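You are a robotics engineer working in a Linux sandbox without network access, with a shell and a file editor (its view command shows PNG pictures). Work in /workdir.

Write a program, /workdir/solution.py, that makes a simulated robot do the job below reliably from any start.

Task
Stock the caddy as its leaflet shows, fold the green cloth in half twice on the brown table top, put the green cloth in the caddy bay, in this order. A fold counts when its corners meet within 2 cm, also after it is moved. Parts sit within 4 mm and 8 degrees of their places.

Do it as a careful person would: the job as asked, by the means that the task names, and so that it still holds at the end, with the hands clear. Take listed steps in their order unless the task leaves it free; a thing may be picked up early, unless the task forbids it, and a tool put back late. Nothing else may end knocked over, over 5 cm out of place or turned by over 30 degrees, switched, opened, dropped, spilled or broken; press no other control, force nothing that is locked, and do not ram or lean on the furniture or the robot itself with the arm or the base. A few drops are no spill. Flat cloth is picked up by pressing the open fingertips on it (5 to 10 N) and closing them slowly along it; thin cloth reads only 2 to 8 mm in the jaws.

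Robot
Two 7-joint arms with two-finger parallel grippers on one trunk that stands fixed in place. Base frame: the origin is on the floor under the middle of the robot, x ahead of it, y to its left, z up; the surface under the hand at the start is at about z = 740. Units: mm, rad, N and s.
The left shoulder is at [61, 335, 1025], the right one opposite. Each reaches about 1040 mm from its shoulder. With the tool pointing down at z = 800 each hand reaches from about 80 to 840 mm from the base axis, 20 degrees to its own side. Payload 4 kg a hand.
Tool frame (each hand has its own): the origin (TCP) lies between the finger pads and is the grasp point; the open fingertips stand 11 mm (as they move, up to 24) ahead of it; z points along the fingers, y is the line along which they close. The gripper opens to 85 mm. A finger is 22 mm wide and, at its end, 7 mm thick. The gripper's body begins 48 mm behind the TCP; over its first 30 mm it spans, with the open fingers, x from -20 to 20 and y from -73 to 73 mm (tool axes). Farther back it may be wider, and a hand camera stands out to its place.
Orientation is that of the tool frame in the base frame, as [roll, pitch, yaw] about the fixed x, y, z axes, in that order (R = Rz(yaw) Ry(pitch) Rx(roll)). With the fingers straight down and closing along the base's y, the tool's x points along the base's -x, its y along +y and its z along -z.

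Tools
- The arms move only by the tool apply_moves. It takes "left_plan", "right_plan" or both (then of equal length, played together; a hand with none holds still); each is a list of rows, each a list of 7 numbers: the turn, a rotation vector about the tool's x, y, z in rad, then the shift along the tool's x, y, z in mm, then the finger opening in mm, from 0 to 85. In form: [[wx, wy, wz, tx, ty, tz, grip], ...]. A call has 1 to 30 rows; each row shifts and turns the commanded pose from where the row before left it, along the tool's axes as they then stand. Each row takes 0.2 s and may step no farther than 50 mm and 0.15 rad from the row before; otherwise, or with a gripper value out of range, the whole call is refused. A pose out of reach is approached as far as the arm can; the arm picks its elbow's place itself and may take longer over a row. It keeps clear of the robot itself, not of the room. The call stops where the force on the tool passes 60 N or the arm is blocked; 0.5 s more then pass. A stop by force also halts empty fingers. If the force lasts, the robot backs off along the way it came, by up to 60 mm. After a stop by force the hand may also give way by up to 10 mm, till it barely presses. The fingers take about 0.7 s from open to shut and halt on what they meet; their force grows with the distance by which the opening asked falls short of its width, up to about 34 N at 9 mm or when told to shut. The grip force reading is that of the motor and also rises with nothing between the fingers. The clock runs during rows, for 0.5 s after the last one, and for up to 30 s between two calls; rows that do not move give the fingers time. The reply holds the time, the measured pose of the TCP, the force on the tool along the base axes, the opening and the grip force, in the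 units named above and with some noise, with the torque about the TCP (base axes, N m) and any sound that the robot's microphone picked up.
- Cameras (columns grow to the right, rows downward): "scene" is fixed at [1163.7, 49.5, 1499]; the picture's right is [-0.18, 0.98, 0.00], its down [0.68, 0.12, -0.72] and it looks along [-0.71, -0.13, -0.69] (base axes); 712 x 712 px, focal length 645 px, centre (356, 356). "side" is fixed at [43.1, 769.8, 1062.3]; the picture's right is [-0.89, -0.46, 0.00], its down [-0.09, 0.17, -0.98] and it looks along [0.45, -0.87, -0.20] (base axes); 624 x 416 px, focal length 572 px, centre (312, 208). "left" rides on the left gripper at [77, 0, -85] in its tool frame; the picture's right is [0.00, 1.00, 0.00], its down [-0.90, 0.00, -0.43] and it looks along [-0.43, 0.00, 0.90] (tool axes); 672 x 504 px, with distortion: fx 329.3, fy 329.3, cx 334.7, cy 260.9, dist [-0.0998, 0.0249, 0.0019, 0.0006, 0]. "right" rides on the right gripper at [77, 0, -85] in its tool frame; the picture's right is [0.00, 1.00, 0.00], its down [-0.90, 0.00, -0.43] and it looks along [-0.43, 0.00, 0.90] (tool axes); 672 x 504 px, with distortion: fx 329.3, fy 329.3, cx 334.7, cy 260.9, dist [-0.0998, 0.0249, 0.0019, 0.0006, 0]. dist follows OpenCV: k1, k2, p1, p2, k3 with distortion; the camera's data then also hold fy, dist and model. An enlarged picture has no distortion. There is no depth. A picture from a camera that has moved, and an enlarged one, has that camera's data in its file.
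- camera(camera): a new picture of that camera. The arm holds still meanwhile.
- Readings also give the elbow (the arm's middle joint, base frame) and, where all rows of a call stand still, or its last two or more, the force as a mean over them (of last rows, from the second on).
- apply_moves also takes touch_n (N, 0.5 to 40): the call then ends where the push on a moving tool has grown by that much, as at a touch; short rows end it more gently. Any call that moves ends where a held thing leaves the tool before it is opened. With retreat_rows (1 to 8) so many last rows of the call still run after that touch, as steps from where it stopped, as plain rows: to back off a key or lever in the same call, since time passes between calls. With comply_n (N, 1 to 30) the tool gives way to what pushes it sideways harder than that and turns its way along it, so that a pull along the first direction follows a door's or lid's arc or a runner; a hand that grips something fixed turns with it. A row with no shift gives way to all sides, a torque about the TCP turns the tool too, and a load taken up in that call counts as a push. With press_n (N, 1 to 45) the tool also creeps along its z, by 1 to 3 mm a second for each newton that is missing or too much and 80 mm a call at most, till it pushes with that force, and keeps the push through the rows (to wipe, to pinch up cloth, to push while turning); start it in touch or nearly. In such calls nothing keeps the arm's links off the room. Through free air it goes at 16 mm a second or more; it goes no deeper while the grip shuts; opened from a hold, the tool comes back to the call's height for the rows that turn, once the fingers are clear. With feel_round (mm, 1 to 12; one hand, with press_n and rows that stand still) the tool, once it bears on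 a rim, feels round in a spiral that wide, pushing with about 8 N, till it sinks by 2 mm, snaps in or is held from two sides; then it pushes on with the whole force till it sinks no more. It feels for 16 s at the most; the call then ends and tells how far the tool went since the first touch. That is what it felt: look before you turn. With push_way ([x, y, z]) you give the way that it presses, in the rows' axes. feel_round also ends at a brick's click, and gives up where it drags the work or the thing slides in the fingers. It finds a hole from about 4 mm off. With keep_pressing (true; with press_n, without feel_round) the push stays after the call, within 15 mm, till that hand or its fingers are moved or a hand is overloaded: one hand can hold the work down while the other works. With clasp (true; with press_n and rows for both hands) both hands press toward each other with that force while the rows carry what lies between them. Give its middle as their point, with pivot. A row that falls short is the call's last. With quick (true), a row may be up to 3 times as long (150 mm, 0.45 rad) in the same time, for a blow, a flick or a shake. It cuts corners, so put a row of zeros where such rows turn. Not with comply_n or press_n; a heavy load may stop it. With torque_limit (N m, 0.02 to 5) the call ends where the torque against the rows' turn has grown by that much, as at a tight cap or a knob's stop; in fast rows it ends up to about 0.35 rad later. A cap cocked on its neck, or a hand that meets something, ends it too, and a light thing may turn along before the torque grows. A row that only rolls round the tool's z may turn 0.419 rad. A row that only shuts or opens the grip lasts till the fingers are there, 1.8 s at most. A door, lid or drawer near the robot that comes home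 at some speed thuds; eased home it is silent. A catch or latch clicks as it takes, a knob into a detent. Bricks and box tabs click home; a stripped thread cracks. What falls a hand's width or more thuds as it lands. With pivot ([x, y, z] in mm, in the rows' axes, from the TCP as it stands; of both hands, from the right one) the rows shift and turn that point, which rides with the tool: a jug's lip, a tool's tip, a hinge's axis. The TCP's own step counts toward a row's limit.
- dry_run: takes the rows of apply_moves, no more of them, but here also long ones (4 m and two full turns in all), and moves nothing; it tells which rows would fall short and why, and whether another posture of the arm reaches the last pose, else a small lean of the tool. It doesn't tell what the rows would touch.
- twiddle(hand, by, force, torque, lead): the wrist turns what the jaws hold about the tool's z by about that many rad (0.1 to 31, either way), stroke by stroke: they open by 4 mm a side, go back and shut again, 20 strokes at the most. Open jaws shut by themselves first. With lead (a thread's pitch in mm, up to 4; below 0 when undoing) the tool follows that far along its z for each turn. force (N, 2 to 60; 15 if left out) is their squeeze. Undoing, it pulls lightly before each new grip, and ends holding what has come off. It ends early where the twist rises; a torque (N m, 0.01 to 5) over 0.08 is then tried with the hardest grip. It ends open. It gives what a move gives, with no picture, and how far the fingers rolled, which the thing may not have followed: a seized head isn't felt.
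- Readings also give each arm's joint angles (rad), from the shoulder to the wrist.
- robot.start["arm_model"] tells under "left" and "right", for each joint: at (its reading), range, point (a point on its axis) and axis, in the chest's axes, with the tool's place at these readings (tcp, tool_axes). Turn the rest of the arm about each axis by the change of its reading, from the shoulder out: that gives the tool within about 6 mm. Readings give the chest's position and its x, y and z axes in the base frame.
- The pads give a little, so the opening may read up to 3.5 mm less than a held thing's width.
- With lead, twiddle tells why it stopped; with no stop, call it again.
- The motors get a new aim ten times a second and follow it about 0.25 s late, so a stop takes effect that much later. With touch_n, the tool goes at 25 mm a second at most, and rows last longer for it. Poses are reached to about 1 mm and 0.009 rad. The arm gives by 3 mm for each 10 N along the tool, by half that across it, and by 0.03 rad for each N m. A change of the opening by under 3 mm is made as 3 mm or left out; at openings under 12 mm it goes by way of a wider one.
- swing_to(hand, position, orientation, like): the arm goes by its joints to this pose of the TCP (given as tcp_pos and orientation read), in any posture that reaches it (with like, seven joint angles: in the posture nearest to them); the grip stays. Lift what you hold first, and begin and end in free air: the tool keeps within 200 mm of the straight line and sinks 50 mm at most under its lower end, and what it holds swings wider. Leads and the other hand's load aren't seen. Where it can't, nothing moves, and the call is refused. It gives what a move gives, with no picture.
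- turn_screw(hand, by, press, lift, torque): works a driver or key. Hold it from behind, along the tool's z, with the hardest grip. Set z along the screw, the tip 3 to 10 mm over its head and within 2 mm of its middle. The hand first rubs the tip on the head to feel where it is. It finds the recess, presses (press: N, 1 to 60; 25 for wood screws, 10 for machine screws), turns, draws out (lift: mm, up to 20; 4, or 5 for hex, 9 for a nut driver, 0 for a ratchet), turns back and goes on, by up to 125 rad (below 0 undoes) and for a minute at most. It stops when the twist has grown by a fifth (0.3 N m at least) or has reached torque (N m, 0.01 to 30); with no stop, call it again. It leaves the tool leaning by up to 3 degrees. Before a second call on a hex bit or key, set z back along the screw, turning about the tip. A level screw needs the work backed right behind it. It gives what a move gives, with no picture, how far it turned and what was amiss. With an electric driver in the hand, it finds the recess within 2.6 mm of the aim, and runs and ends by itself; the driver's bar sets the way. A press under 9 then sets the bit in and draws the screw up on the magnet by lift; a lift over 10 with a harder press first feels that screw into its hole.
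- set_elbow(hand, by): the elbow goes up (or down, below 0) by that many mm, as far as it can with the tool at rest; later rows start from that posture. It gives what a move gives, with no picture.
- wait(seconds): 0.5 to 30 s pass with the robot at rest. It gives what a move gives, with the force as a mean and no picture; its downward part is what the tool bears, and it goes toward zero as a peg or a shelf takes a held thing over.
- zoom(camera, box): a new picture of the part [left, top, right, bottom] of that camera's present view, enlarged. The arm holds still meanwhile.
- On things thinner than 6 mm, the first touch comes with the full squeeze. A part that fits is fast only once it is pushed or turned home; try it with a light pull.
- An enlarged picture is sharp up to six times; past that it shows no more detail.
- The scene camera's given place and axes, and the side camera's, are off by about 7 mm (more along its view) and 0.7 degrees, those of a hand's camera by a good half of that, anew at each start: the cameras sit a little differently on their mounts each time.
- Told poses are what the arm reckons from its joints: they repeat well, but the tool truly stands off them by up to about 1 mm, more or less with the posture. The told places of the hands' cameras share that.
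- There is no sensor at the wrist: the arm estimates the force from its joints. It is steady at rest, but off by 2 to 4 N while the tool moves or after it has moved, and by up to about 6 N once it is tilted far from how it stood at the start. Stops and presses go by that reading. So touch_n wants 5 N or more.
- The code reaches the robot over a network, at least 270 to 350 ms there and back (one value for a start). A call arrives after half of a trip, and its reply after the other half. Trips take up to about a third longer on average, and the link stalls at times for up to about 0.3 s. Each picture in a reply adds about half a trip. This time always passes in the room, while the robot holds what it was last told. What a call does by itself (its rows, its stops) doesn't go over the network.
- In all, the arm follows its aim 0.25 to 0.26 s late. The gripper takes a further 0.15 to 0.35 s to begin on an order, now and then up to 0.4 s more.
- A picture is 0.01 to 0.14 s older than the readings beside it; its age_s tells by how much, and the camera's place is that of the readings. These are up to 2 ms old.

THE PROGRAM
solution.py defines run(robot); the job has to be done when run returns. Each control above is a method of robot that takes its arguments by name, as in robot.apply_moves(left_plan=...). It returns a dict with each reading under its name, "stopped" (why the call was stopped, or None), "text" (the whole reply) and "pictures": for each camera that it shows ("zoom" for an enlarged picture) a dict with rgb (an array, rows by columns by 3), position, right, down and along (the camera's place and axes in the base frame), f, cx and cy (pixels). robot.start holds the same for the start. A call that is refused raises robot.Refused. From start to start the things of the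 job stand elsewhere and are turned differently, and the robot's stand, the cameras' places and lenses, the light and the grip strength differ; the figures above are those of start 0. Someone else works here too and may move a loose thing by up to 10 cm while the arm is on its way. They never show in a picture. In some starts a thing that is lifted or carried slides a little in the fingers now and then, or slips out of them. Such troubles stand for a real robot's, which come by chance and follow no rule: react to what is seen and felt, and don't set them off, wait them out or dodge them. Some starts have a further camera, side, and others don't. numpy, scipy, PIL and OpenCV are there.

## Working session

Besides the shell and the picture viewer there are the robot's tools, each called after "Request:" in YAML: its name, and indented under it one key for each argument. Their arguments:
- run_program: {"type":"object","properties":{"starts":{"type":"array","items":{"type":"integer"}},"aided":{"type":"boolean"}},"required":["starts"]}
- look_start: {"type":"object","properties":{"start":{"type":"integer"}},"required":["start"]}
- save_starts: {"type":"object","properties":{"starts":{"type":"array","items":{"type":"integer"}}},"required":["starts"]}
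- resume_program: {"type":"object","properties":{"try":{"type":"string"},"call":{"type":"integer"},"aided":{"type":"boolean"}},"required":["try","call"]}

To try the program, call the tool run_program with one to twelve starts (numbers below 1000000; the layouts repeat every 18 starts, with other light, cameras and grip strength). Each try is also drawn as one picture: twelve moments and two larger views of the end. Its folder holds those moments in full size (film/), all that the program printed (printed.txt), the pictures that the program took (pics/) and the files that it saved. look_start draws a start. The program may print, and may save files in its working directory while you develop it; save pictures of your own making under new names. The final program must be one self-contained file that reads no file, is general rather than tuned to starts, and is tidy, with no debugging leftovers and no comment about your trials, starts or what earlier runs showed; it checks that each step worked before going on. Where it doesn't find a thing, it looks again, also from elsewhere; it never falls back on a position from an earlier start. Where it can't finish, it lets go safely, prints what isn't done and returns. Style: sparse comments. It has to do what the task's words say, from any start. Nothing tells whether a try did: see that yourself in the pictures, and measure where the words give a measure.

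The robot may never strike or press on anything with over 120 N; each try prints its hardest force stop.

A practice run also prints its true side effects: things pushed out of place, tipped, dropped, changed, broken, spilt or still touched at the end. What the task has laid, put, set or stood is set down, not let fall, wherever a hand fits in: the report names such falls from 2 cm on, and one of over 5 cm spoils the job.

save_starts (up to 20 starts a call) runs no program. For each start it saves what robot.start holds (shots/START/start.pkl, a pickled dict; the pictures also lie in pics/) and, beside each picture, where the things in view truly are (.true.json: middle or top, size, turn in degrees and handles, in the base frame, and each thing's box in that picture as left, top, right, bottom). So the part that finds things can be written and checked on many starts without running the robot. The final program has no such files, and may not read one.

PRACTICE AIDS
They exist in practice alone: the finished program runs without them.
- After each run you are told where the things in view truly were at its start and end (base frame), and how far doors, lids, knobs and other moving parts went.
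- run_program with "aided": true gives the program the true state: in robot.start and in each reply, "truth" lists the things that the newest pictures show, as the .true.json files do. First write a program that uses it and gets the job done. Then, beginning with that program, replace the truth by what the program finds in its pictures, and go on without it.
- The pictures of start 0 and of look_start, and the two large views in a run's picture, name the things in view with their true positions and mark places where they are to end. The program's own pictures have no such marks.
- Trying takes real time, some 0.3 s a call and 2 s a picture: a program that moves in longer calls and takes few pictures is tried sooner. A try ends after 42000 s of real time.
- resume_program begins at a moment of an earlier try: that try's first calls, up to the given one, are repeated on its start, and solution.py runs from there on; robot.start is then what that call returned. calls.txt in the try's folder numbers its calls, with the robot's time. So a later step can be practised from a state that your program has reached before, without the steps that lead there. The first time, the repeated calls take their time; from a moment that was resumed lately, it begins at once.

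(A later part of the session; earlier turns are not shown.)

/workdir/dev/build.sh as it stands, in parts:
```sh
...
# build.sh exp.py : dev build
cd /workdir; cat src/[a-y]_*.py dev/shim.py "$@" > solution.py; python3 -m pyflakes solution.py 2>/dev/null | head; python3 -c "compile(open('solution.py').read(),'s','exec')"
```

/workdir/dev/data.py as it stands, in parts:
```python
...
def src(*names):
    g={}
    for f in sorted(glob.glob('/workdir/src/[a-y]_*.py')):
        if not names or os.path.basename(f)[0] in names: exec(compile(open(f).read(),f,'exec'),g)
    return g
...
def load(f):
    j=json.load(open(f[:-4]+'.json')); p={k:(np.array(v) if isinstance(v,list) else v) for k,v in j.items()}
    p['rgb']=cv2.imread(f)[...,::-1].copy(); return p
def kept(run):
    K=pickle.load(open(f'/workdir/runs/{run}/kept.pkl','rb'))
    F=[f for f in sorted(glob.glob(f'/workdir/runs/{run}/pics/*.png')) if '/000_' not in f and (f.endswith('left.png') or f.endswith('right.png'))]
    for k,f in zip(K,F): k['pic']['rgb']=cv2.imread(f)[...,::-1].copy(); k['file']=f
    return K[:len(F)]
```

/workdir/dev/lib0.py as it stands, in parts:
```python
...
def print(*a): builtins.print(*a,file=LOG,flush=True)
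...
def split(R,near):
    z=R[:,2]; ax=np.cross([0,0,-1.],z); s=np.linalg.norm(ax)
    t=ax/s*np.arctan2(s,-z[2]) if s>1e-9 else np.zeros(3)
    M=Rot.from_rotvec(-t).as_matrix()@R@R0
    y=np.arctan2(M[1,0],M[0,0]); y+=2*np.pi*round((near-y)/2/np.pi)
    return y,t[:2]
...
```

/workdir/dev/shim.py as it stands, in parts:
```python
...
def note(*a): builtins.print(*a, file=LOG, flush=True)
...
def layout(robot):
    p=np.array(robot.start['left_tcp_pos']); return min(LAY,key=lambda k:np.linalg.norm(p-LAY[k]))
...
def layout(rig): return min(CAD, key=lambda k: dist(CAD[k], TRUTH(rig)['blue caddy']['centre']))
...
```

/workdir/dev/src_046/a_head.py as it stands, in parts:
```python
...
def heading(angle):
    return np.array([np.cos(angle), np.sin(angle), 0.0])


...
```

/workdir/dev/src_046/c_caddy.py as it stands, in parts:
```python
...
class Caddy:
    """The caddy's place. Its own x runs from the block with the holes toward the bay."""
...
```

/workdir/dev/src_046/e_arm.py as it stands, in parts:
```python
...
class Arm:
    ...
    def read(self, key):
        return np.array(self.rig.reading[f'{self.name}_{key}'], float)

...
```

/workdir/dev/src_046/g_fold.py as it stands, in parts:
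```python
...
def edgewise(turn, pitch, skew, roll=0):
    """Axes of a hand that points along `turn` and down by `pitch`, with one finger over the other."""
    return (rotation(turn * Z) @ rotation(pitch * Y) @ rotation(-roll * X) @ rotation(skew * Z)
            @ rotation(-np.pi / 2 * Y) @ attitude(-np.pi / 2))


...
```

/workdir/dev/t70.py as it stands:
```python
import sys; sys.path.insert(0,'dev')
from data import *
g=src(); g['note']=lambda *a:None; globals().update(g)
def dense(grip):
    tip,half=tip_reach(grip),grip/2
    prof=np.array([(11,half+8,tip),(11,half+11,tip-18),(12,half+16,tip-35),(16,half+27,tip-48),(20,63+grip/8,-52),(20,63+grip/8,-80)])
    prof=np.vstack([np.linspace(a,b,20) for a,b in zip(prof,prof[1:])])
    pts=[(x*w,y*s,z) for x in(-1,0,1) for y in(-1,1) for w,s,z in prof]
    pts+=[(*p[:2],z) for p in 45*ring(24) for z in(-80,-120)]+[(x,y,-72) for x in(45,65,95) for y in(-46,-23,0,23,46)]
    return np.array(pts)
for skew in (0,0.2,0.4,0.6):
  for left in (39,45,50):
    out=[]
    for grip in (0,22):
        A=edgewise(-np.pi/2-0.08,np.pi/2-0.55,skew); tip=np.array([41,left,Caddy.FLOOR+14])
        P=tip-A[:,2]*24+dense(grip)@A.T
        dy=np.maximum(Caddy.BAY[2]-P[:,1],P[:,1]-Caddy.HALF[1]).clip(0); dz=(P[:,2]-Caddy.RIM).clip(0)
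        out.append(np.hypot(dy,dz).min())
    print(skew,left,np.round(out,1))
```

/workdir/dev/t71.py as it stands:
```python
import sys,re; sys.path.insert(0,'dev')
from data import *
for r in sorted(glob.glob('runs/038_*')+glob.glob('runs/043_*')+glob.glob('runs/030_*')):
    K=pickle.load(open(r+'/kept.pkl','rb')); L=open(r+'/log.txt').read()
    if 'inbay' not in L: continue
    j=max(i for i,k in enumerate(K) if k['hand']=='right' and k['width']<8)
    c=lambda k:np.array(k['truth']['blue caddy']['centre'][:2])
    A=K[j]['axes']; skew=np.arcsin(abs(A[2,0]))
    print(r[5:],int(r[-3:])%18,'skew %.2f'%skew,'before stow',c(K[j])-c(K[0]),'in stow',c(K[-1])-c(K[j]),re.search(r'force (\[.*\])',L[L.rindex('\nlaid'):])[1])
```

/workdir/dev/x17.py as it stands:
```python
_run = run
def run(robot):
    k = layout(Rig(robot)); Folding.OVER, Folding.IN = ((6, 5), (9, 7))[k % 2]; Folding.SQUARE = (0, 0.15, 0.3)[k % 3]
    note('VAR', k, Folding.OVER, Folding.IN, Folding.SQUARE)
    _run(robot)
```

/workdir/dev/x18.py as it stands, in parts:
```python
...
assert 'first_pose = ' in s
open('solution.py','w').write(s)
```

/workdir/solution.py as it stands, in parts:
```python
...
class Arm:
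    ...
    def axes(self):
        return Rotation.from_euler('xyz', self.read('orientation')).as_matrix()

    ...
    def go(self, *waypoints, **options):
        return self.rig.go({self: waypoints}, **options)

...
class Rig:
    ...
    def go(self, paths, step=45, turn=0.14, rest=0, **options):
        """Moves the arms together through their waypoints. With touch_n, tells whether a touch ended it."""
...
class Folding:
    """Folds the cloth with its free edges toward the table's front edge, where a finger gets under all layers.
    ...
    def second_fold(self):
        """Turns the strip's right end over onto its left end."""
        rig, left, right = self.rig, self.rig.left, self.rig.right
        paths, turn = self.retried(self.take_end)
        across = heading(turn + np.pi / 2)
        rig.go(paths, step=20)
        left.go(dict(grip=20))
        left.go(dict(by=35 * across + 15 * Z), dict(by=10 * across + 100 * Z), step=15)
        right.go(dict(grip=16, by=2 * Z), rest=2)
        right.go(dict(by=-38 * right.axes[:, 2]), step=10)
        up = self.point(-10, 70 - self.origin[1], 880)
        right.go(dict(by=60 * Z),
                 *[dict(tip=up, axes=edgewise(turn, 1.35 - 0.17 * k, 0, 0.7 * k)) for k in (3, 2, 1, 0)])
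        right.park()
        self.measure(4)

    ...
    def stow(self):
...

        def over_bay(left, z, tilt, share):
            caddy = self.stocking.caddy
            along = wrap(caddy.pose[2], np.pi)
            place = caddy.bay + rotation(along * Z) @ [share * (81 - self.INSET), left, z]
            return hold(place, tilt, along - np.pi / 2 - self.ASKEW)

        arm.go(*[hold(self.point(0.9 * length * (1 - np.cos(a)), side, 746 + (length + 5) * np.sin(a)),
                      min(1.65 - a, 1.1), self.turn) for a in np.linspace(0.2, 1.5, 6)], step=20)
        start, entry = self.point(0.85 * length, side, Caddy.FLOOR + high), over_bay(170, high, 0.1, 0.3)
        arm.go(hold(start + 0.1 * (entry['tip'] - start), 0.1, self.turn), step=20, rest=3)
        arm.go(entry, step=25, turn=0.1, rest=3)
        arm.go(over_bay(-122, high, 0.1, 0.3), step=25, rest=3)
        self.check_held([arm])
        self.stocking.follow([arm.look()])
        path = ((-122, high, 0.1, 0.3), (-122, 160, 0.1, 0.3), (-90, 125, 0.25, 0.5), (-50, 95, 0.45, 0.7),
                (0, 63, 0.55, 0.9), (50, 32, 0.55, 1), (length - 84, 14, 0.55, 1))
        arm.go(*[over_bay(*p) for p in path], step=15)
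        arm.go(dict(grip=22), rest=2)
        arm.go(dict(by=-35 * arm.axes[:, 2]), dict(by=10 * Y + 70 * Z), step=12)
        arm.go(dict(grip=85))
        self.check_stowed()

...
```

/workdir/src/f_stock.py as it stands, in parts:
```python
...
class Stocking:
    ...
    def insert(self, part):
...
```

View /workdir/dev/b.png

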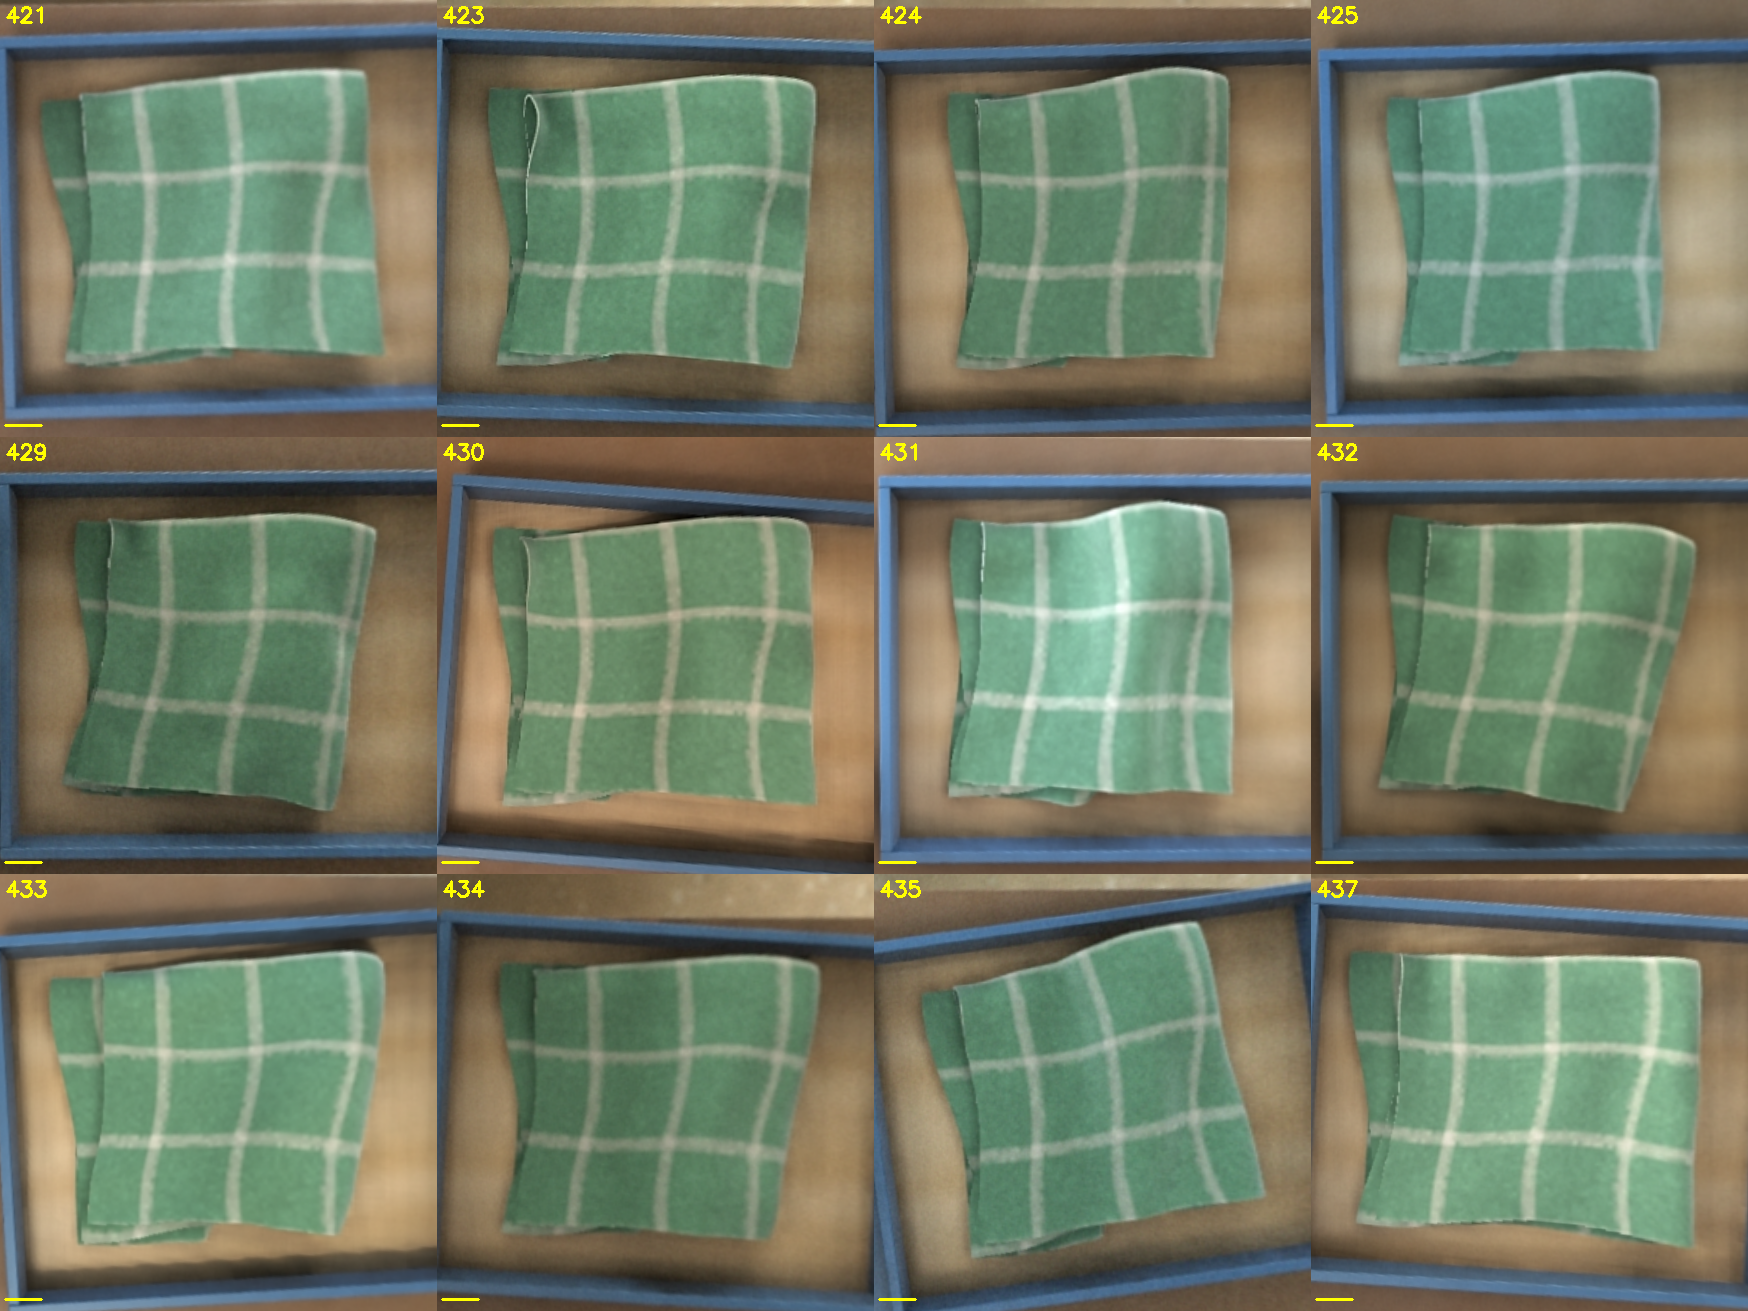

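View /workdir/dev/a.png

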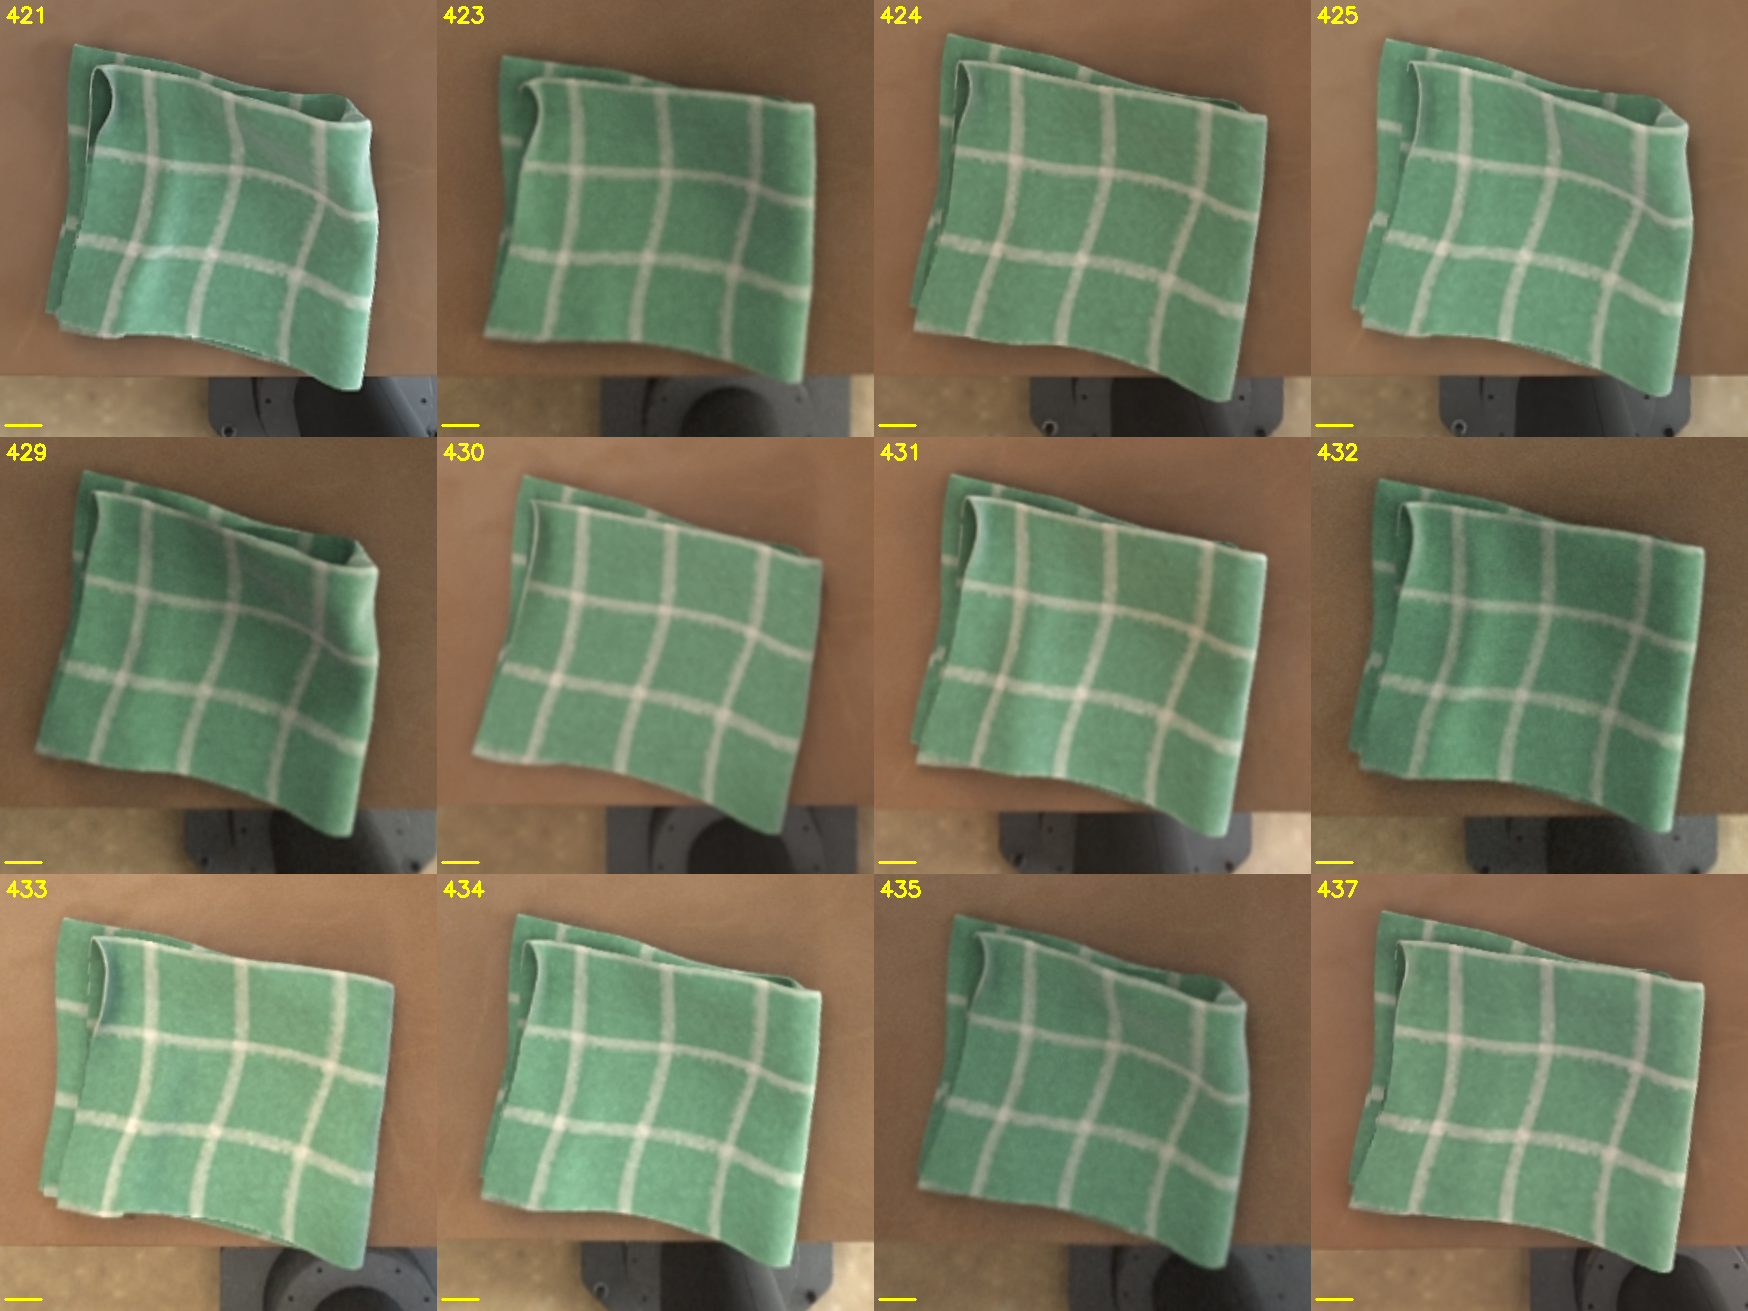

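```bash
cd /workdir; cat > dev/t76.py <<'E'
import sys,re; sys.path.insert(0,'dev')
from data import *
g=src(); g['note']=lambda *a:None; globals().update(g)
np.set_printoptions(precision=2,suppress=True,linewidth=220)
for r in sorted(glob.glob('runs/043_*')+glob.glob('runs/038_*')):
    L=open(r+'/log.txt').read(); m=re.search(r'^fold2 .* t (\S+)',L,re.M)
    if not m: continue
    K=pickle.load(open(r+'/kept.pkl','rb')); k=[k for k in K if k['hand']=='right' and k['time']>=float(m[1])-0.1][0]
    z=k['axes'][:,2]; down=k['pos']+38*z; sh=np.array([61,-335,1025.])
    ac=heading(np.pi/2-0.17); inw=heading(-0.17)
    d=lambda p:round(np.linalg.norm(p-310*z-sh))
    print(r[5:],int(r[-3:])%18,'axis u,v,z',np.array([z@inw,z@ac,z[2]]),'down',down.round(),'reach',d(down),d(down+15*ac-30*inw+10*Z),d(down+30*ac-20*inw+6*Z))
E
python3 dev/t76.py
cat > dev/t70b.py <<'E'
exec(open('dev/t70.py').read().split('for skew')[0])
for askew in (0.08,0,-0.08,-0.16):
  for skew in (0,0.2,0.4,0.6,0.75):
    out=[]
    for left,z in ((43,14),(50,32)):
      for grip in (0,22):
        A=edgewise(-np.pi/2-askew,np.pi/2-0.55,skew); tip=np.array([41,left,Caddy.FLOOR+z])
        P=tip-A[:,2]*24+dense(grip)@A.T
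        dy=np.maximum(Caddy.BAY[2]-P[:,1],P[:,1]-Caddy.HALF[1]).clip(0); dz=(P[:,2]-Caddy.RIM).clip(0)
        out.append(np.hypot(dy,dz).min())
    print(askew,skew,np.round(out,1))
E
python3 dev/t70b.py; python3 dev/t71.py | head -40; sed -n 1,30p src/c_caddy.py
```

```text
038_start330 6 axis u,v,z [ 0.81  0.43 -0.4 ] down [352. 136. 772.] reach 405 421 434
038_start331 7 axis u,v,z [ 0.76  0.54 -0.38] down [357. 250. 771.] reach 483 498 512
038_start332 8 axis u,v,z [ 0.81  0.42 -0.4 ] down [354. 143. 770.] reach 414 429 443
038_start333 9 axis u,v,z [ 0.81  0.42 -0.4 ] down [405. 159. 771.] reach 433 446 461
038_start334 10 axis u,v,z [ 0.81  0.42 -0.4 ] down [359. 159. 770.] reach 429 444 458
038_start335 11 axis u,v,z [ 0.81  0.41 -0.41] down [356. 118. 771.] reach 392 407 421
038_start336 12 axis u,v,z [ 0.81  0.42 -0.4 ] down [354. 169. 770.] reach 439 454 468
038_start338 14 axis u,v,z [ 0.76  0.53 -0.37] down [458. 209. 770.] reach 464 472 488
038_start339 15 axis u,v,z [ 0.76  0.53 -0.37] down [358. 221. 771.] reach 459 473 487
038_start340 16 axis u,v,z [ 0.81  0.43 -0.4 ] down [404. 187. 772.] reach 458 471 486
038_start341 17 axis u,v,z [ 0.82  0.41 -0.4 ] down [360. 110. 772.] reach 386 401 415
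043_start378 0 axis u,v,z [ 0.81  0.42 -0.41] down [355. 173. 771.] reach 443 458 472
043_start379 1 axis u,v,z [ 0.75  0.55 -0.37] down [458. 279. 770.] reach 524 534 550
043_start380 2 axis u,v,z [ 0.76  0.54 -0.37] down [358. 193. 772.] reach 427 442 456
043_start381 3 axis u,v,z [ 0.76  0.53 -0.38] down [408. 230. 770.] reach 472 484 499
043_start382 4 axis u,v,z [ 0.82  0.41 -0.4 ] down [361. 123. 772.] reach 398 413 427
043_start383 5 axis u,v,z [ 0.76  0.53 -0.38] down [408. 270. 768.] reach 511 524 539
043_start390 12 axis u,v,z [ 0.81  0.43 -0.4 ] down [354. 172. 771.] reach 440 456 469
043_start391 13 axis u,v,z [ 0.81  0.43 -0.4 ] down [407. 128. 770.] reach 404 415 430
043_start392 14 axis u,v,z [ 0.76  0.54 -0.37] down [456. 215. 769.] reach 468 477 493
043_start393 15 axis u,v,z [ 0.76  0.54 -0.37] down [362. 231. 770.] reach 465 480 494
043_start394 16 axis u,v,z [ 0.82  0.42 -0.39] down [404. 190. 772.] reach 464 477 492
043_start395 17 axis u,v,z [ 0.81  0.42 -0.4 ] down [357. 118. 771.] reach 390 404 418
0.08 0 [16.7  8.6 29.7 19.3]
0.08 0.2 [13.5  6.  28.6 18.2]
0.08 0.4 [ 8.6  2.1 25.5 16.8]
0.08 0.6 [ 1.6  0.  19.8 13.7]
0.08 0.75 [ 0.   0.  13.6  9. ]
0 0 [17.   8.8 30.2 19.8]
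0 0.2 [13.7  6.4 29.4 19. ]
0 0.4 [ 8.7  2.5 26.  17.9]
0 0.6 [ 1.5  0.  19.7 14. ]
0 0.75 [ 0.   0.  13.2  9. ]
-0.08 0 [16.7  8.6 29.7 19.3]
-0.08 0.2 [13.9  7.  30.2 19.9]
-0.08 0.4 [ 8.8  3.1 26.4 19.1]
-0.08 0.6 [ 1.4  0.  19.6 14.3]
-0.08 0.75 [ 0.   0.  12.8  9.1]
-0.16 0 [16.4  8.4 29.2 18.9]
-0.16 0.2 [14.1  7.7 30.2 19.8]
-0.16 0.4 [ 8.9  3.7 26.6 19.8]
-0.16 0.6 [ 1.3  0.  19.5 14.7]
-0.16 0.75 [ 0.   0.  12.2  9.1]
030_start234 0 skew 0.00 before stow [-3.  3.] in stow [0. 0.] [ 1.6 -0.5  1.6]
030_start235 1 skew 0.27 before stow [1. 0.] in stow [0. 0.] [-1.4  1.2  1.3]
030_start236 2 skew 0.00 before stow [0. 0.] in stow [0. 0.] [-0.1 -0.8  3. ]
030_start237 3 skew 0.15 before stow [0. 0.] in stow [0. 0.] [-2.6  3.7  2.4]
030_start238 4 skew 0.00 before stow [0. 0.] in stow [0. 0.] [ 0.  -0.9  0.9]
030_start239 5 skew 0.26 before stow [0. 0.] in stow [0. 0.] [ 0.9  1.8 -1. ]
030_start246 12 skew 0.00 before stow [0. 0.] in stow [0. 0.] [-0.2  0.8  1.4]
030_start247 13 skew 0.05 before stow [0. 0.] in stow [0. 0.] [ 3.7 -0.8  1.9]
030_start248 14 skew 0.25 before stow [0. 0.] in stow [0. 0.] [-1.6  1.   2.5]
030_start249 15 skew 0.14 before stow [0. 0.] in stow [0. 0.] [-0.4 -0.2  5.2]
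030_start250 16 skew 0.01 before stow [-1. -1.] in stow [0. 0.] [1.1 0.7 1.1]
030_start251 17 skew 0.00 before stow [1. 2.] in stow [0. 0.] [-2.7 -1.6  0.4]
038_start330 6 skew 0.00 before stow [0. 0.] in stow [0. 0.] [-3.9  2.5  4.4]
038_start331 7 skew 0.27 before stow [0. 0.] in stow [0. 0.] [-2.9  1.9  6.3]
038_start332 8 skew 0.00 before stow [-1.  0.] in stow [0. 0.] [3.1 1.1 2.4]
038_start333 9 skew 0.11 before stow [0. 0.] in stow [0. 0.] [ 2.  -0.5  3.3]
038_start334 10 skew 0.00 before stow [ 0. -1.] in stow [0. 0.] [-2.1  1.   1.3]
038_start335 11 skew 0.00 before stow [0. 0.] in stow [0. 0.] [-1.7  0.1  0.8]
038_start336 12 skew 0.06 before stow [0. 0.] in stow [0. 0.] [1.2 1.3 2.5]
038_start338 14 skew 0.30 before stow [0. 0.] in stow [0. 0.] [-2.7  1.   2. ]
038_start339 15 skew 0.16 before stow [0. 0.] in stow [0. 0.] [ 1.3 -0.4  3.2]
038_start340 16 skew 0.07 before stow [0. 0.] in stow [0. 0.] [3.8 0.3 3.9]
038_start341 17 skew 0.00 before stow [0. 0.] in stow [0. 0.] [0.3 2.  3.5]
043_start378 0 skew 0.01 before stow [ 0. -1.] in stow [0. 0.] [ 1.2 -0.1  4.9]
043_start379 1 skew 0.32 before stow [0. 0.] in stow [0. 0.] [1.  2.7 3.5]
043_start380 2 skew 0.06 before stow [18. 17.] in stow [0. 0.] [1.4 3.6 3.4]
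043_start381 3 skew 0.19 before stow [0. 0.] in stow [0. 0.] [1.9 0.8 2.3]
043_start382 4 skew 0.00 before stow [0. 0.] in stow [0. 0.] [2.9 1.6 0.7]
043_start383 5 skew 0.30 before stow [0. 0.] in stow [0. 0.] [1.8 1.1 2.7]
043_start390 12 skew 0.04 before stow [0. 0.] in stow [0. 0.] [1.3 2.2 2.3]
043_start391 13 skew 0.08 before stow [0. 0.] in stow [0. 0.] [ 0.4 -0.2  2. ]
043_start392 14 skew 0.28 before stow [0. 0.] in stow [0. 0.] [0.3 0.1 3.5]
043_start394 16 skew 0.07 before stow [ 0. -1.] in stow [0. 0.] [-1.   2.3  2.7]
043_start395 17 skew 0.00 before stow [0. 0.] in stow [0. 0.] [1.  3.7 2.9]
# ---------------------------------------------------------------- the caddy

class Caddy:
    """The caddy's place. Its own x runs from the block with the holes toward the bay."""
    HALF = (162.5, 100.0)
    BAY = (-86.8, 157.0, 94.4)
    FLOOR, BLOCK, RIM, PEG_TOP = 746.0, 762.0, 770.0, 807.0
    HOLES = ((-127.6, 60.1, 24.4), (-127.6, -62.0, 15.5))
    PEG = (-127.3, -6.0)

    def __init__(self, x, y, turn):
        self.pose = np.array([x, y, turn], float)
        self.centre = np.array([x, y, 0.0])
        self.axes = rotation([0, 0, turn])

    def point(self, x, y, z):
        return self.centre + self.axes @ [x, y, z]

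    def own(self, points):
        return (np.asarray(points) - self.centre) @ self.axes

    @property
    def bay(self):
        return self.point((self.BAY[0] + self.BAY[1]) / 2, 0, self.FLOOR)

    def outside(self, points):
        return (abs(self.own(points)[..., :2]) - self.HALF).max(-1)

    def raised(self, points):
        """Which points lie over the walls or the block."""
```

```bash
cd /workdir
cat > dev/x19.py <<'E'
import glob
s=''.join(open(f).read() for f in sorted(glob.glob('src/[a-y]_*.py')))+open('dev/shim.py').read()
def rep(a,b):
    global s
    assert s.count(a)==1,a; s=s.replace(a,b)
rep("right.go(dict(by=-38 * right.axes[:, 2]), step=10)","right.go(dict(by=self.OUT[0] * across - self.OUT[1] * heading(turn) + self.OUT[2] * Z), step=10)")
rep("def over_bay(left, z, tilt, share):","def over_bay(left, z, tilt, share, askew=None):")
rep("along - np.pi / 2 - self.ASKEW)","along - np.pi / 2 - (self.ASKEW if askew is None else askew))")
rep("over_bay(170, high, 0.1, 0.3)","over_bay(170, high, 0.1, 0.3)")
rep("arm.go(over_bay(-122, high, 0.1, 0.3), step=25, rest=3)","arm.go(over_bay(-122, high, 0.1, self.PATH[0][3]), step=25, rest=3)")
rep(s[s.index("        path = ((-122, high, 0.1, 0.3)"):s.index("        arm.go(*[over_bay(*p) for p in path], step=15)")],"        path = ((-122, high, 0.1, self.PATH[0][3]), *self.PATH)\n")
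s+='''
_run = run
def run(robot):
    k = layout(Rig(robot))
    r = 1 if k in (7, 0, 10, 9, 16, 3) else 2
    w = 1 if k in (7, 11, 9, 15) else 2 if k in (0, 1, 16, 2) else 3
    Folding.OUT = {1: (10, 32, 12), 2: (28, 30, 10)}[r]
    Folding.ASKEW, Folding.PATH = {
        1: (-0.06, ((-122,160,.1,-.3),(-90,125,.25,-.2),(-50,95,.45,0),(0,63,.55,.45),(50,32,.55,1.05),(43,14,.55,1.15))),
        2: (0.08, ((-122,160,.1,-.3),(-90,125,.25,-.2),(-50,95,.45,0),(0,63,.55,.45),(50,32,.55,.9),(43,14,.55,1.2,-.15))),
        3: (0, ((-122,160,.1,-.3),(-90,125,.25,-.3),(-50,95,.45,-.2),(0,63,.55,.2),(50,32,.55,.75),(43,14,.55,1.25)))}[w]
    note('VAR', k, 'R', r, 'W', w)
    _run(robot)
'''
compile(s,'s','exec'); open('solution.py','w').write(s)
E
python3 dev/x19.py; wc -l solution.py
```

```text
1621 solution.py
```

Request:
run_program:
  starts: [421,423,424,425,429,430,431,432,433,434,435,437]
  aided: true

```text
start 421: the program ran to its end; ended at 468 s after 221 calls; force stops 0; side effects: none; picture: runs/048_start421/film.png
truly, at the start (base frame, mm): blue caddy middle [538.0, -224.0, 773.0], turned -89.0 degrees; filler tub middle [614.0, -35.0, 761.0], turned -85.0 degrees; roller sleeve middle [734.0, -25.0, 778.0], turned 23.0 degrees; stain bottle middle [514.0, -86.0, 773.0], turned -84.0 degrees; green cloth middle [544.0, 197.0, 741.0], its own corners [[389.0, 3.0, 741.0], [694.0, 13.0, 741.0], [690.0, 377.0, 741.0], [386.0, 368.0, 741.0]], 100% lying open; brown table top top [680.0, 325.0, 740.0], turned -90.0 degrees; caddy bay top [573.0, -223.0, 746.0], turned -89.0 degrees
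truly, at the end (base frame, mm): blue caddy middle [526.0, -232.0, 773.0], turned -87.0 degrees; filler tub middle [396.0, -179.0, 767.0], turned -139.0 degrees; roller sleeve middle [399.0, -245.0, 800.0], turned 133.0 degrees; stain bottle middle [403.0, -302.0, 779.0], turned -68.0 degrees; green cloth middle [574.0, -233.0, 751.0], its own corners [[653.0, -147.0, 749.0], [643.0, -151.0, 752.0], [649.0, -147.0, 747.0], [644.0, -146.0, 748.0]], 28% lying open; brown table top top [680.0, 325.0, 740.0], turned -90.0 degrees; caddy bay top [561.0, -230.0, 746.0], turned -87.0 degrees; white mailer right front ear middle [405.0, 560.0, 741.0], turned to -0.0 degrees (shut 90.0, open 0.0); white mailer right inner wall middle [490.0, 487.0, 741.0], turned to 0.0 degrees (shut 90.0, open 0.0); white mailer right wall top middle [490.0, 519.0, 741.0], turned to 0.0 degrees (shut 90.0, open 0.0); white mailer right outer wall middle [490.0, 552.0, 741.0], turned to -0.0 degrees (shut 90.0, open 0.0); white mailer front wall middle [404.0, 670.0, 741.0], turned to 0.0 degrees (shut 90.0, open 0.0); white mailer right back ear middle [574.0, 560.0, 741.0], turned to 0.0 degrees (shut 90.0, open 0.0); white mailer middle [490.0, 670.0, 741.0], turned -90.0 degrees; white mailer back wall middle [576.0, 670.0, 741.0], turned to -0.0 degrees (shut 90.0, open 0.0); white mailer right lid wing middle [661.0, 572.0, 741.0], turned to 0.0 degrees (shut 90.0, open 0.0)
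truly, parts that move: white mailer right front ear turns from 90 (shut) to 0 (open) degrees: -0 at the start, -0 to -0 on the way, -0 at the end; white mailer right inner wall turns from 90 (shut) to 0 (open) degrees: 0 at the start, 0 to 0 on the way, 0 at the end; white mailer right wall top turns from 90 (shut) to 0 (open) degrees: 0 at the start, 0 to 0 on the way, 0 at the end; white mailer right outer wall turns from 90 (shut) to 0 (open) degrees: -0 at the start, -0 to -0 on the way, -0 at the end; white mailer front wall turns from 90 (shut) to 0 (open) degrees: 0 at the start, 0 to 0 on the way, 0 at the end; white mailer right back ear turns from 90 (shut) to 0 (open) degrees: 0 at the start, 0 to 0 on the way, 0 at the end; white mailer back wall turns from 90 (shut) to 0 (open) degrees: -0 at the start, -0 to -0 on the way, -0 at the end; white mailer right lid wing turns from 90 (shut) to 0 (open) degrees: 0 at the start, 0 to 0 on the way, 0 at the end

start 423: the program ran to its end; ended at 299 s after 139 calls; force stops 0; side effects: none; picture: runs/048_start423/film.png
truly, at the start (base frame, mm): blue caddy middle [604.0, -321.0, 773.0], turned -92.0 degrees; filler tub middle [782.0, -122.0, 761.0], turned 38.0 degrees; roller sleeve middle [479.0, -118.0, 778.0], turned 3.0 degrees; stain bottle middle [594.0, -117.0, 773.0], turned 131.0 degrees; green cloth middle [594.0, 123.0, 741.0], its own corners [[485.0, -100.0, 741.0], [780.0, -24.0, 741.0], [697.0, 331.0, 741.0], [402.0, 255.0, 741.0]], 100% lying open; brown table top top [730.0, 225.0, 740.0], turned -90.0 degrees; caddy bay top [639.0, -322.0, 746.0], turned -92.0 degrees
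truly, at the end (base frame, mm): blue caddy middle [604.0, -321.0, 773.0], turned -92.0 degrees; filler tub middle [479.0, -256.0, 767.0], turned -8.0 degrees; roller sleeve middle [476.0, -322.0, 800.0], turned -29.0 degrees; stain bottle middle [475.0, -379.0, 779.0], turned -155.0 degrees; green cloth middle [653.0, -333.0, 756.0], its own corners [[728.0, -245.0, 747.0], [724.0, -254.0, 751.0], [723.0, -247.0, 747.0], [718.0, -248.0, 749.0]], 25% lying open; brown table top top [730.0, 225.0, 740.0], turned -90.0 degrees; caddy bay top [639.0, -322.0, 746.0], turned -92.0 degrees; white mailer right front ear middle [455.0, 460.0, 741.0], turned to -0.0 degrees (shut 90.0, open 0.0); white mailer front wall middle [454.0, 570.0, 741.0], turned to 0.0 degrees (shut 90.0, open 0.0); white mailer right outer wall middle [540.0, 452.0, 741.0], turned to -0.0 degrees (shut 90.0, open 0.0); white mailer right wall top middle [540.0, 419.0, 741.0], turned to 0.0 degrees (shut 90.0, open 0.0); white mailer middle [540.0, 570.0, 741.0], turned -90.0 degrees; white mailer right inner wall middle [540.0, 387.0, 741.0], turned to 0.0 degrees (shut 90.0, open 0.0); white mailer left front ear middle [455.0, 680.0, 741.0], turned to -0.0 degrees (shut 90.0, open 0.0); white mailer right back ear middle [624.0, 460.0, 741.0], turned to 0.0 degrees (shut 90.0, open 0.0); white mailer back wall middle [626.0, 570.0, 741.0], turned to -0.0 degrees (shut 90.0, open 0.0)
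truly, parts that move: white mailer right front ear turns from 90 (shut) to 0 (open) degrees: -0 at the start, -0 to -0 on the way, -0 at the end; white mailer front wall turns from 90 (shut) to 0 (open) degrees: 0 at the start, 0 to 0 on the way, 0 at the end; white mailer right outer wall turns from 90 (shut) to 0 (open) degrees: -0 at the start, -0 to -0 on the way, -0 at the end; white mailer right wall top turns from 90 (shut) to 0 (open) degrees: 0 at the start, 0 to 0 on the way, 0 at the end; white mailer right inner wall turns from 90 (shut) to 0 (open) degrees: 0 at the start, 0 to 0 on the way, 0 at the end; white mailer left front ear turns from 90 (shut) to 0 (open) degrees: -0 at the start, -0 to -0 on the way, -0 at the end; white mailer right back ear turns from 90 (shut) to 0 (open) degrees: 0 at the start, 0 to 0 on the way, 0 at the end; white mailer back wall turns from 90 (shut) to 0 (open) degrees: -0 at the start, -0 to -0 on the way, -0 at the end

start 424: the program ran to its end; ended at 296 s after 139 calls; force stops 0; side effects: none; picture: runs/048_start424/film.png
truly, at the start (base frame, mm): blue caddy middle [553.0, -318.0, 773.0], turned -89.0 degrees; filler tub middle [372.0, -129.0, 761.0], turned 5.0 degrees; roller sleeve middle [582.0, -113.0, 778.0], turned -75.0 degrees; stain bottle middle [433.0, -138.0, 773.0], turned -106.0 degrees; green cloth middle [544.0, 156.0, 741.0], its own corners [[371.0, -24.0, 741.0], [676.0, -41.0, 741.0], [705.0, 323.0, 741.0], [400.0, 340.0, 741.0]], 100% lying open; brown table top top [680.0, 225.0, 740.0], turned -90.0 degrees; caddy bay top [588.0, -318.0, 746.0], turned -89.0 degrees; white mailer right inner wall middle [490.0, 387.0, 741.0], turned to 0.0 degrees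 (shut 90.0, open 0.0); white mailer right wall top middle [490.0, 419.0, 741.0], turned to 0.0 degrees (shut 90.0, open 0.0); white mailer right outer wall middle [490.0, 452.0, 741.0], turned to -0.0 degrees (shut 90.0, open 0.0); white mailer right back ear middle [574.0, 460.0, 741.0], turned to 0.0 degrees (shut 90.0, open 0.0); white mailer right front ear middle [405.0, 460.0, 741.0], turned to -0.0 degrees (shut 90.0, open 0.0); white mailer right lid wing middle [661.0, 472.0, 741.0], turned to 0.0 degrees (shut 90.0, open 0.0)
truly, at the end (base frame, mm): blue caddy middle [552.0, -319.0, 773.0], turned -88.0 degrees; filler tub middle [423.0, -263.0, 767.0], turned -2.0 degrees; roller sleeve middle [425.0, -329.0, 800.0], turned -105.0 degrees; stain bottle middle [427.0, -385.0, 779.0], turned -44.0 degrees; green cloth middle [595.0, -322.0, 754.0], its own corners [[678.0, -238.0, 747.0], [669.0, -245.0, 752.0], [671.0, -241.0, 747.0], [666.0, -242.0, 749.0]], 25% lying open; brown table top top [680.0, 225.0, 740.0], turned -90.0 degrees; caddy bay top [587.0, -318.0, 746.0], turned -88.0 degrees; white mailer right front ear middle [405.0, 460.0, 741.0], turned to -0.0 degrees (shut 90.0, open 0.0); white mailer front wall middle [404.0, 570.0, 741.0], turned to 0.0 degrees (shut 90.0, open 0.0); white mailer right outer wall middle [490.0, 452.0, 741.0], turned to -0.0 degrees (shut 90.0, open 0.0); white mailer right wall top middle [490.0, 419.0, 741.0], turned to 0.0 degrees (shut 90.0, open 0.0); white mailer middle [490.0, 570.0, 741.0], turned -90.0 degrees; white mailer right inner wall middle [490.0, 387.0, 741.0], turned to 0.0 degrees (shut 90.0, open 0.0); white mailer right back ear middle [574.0, 460.0, 741.0], turned to 0.0 degrees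 (shut 90.0, open 0.0); white mailer left front ear middle [405.0, 680.0, 741.0], turned to -0.0 degrees (shut 90.0, open 0.0); white mailer back wall middle [576.0, 570.0, 741.0], turned to -0.0 degrees (shut 90.0, open 0.0)
truly, parts that move: white mailer right inner wall turns from 90 (shut) to 0 (open) degrees: 0 at the start, 0 to 0 on the way, 0 at the end; white mailer right wall top turns from 90 (shut) to 0 (open) degrees: 0 at the start, 0 to 0 on the way, 0 at the end; white mailer right outer wall turns from 90 (shut) to 0 (open) degrees: -0 at the start, -0 to -0 on the way, -0 at the end; white mailer right back ear turns from 90 (shut) to 0 (open) degrees: 0 at the start, 0 to 0 on the way, 0 at the end; white mailer right front ear turns from 90 (shut) to 0 (open) degrees: -0 at the start, -0 to -0 on the way, -0 at the end; white mailer right lid wing turns from 90 (shut) to 0 (open) degrees: 0 at the start, 0 to 0 on the way, 0 at the end; white mailer front wall turns from 90 (shut) to 0 (open) degrees: 0 at the start, 0 to 0 on the way, 0 at the end; white mailer left front ear turns from 90 (shut) to 0 (open) degrees: -0 at the start, -0 to -0 on the way, -0 at the end

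start 425: the program ran to its end; ended at 318 s after 153 calls; force stops 0; side effects: none; picture: runs/048_start425/film.png
truly, at the start (base frame, mm): blue caddy middle [550.0, -361.0, 773.0], turned -89.0 degrees; filler tub middle [467.0, -206.0, 761.0], turned -88.0 degrees; roller sleeve middle [606.0, -198.0, 778.0], turned -101.0 degrees; stain bottle middle [399.0, -214.0, 773.0], turned 140.0 degrees; green cloth middle [550.0, 95.0, 741.0], its own corners [[423.0, -119.0, 741.0], [724.0, -67.0, 741.0], [670.0, 294.0, 741.0], [369.0, 242.0, 741.0]], 100% lying open; brown table top top [680.0, 175.0, 740.0], turned -90.0 degrees; caddy bay top [585.0, -360.0, 746.0], turned -89.0 degrees; white mailer right inner wall middle [490.0, 337.0, 741.0], turned to 0.0 degrees (shut 90.0, open 0.0)
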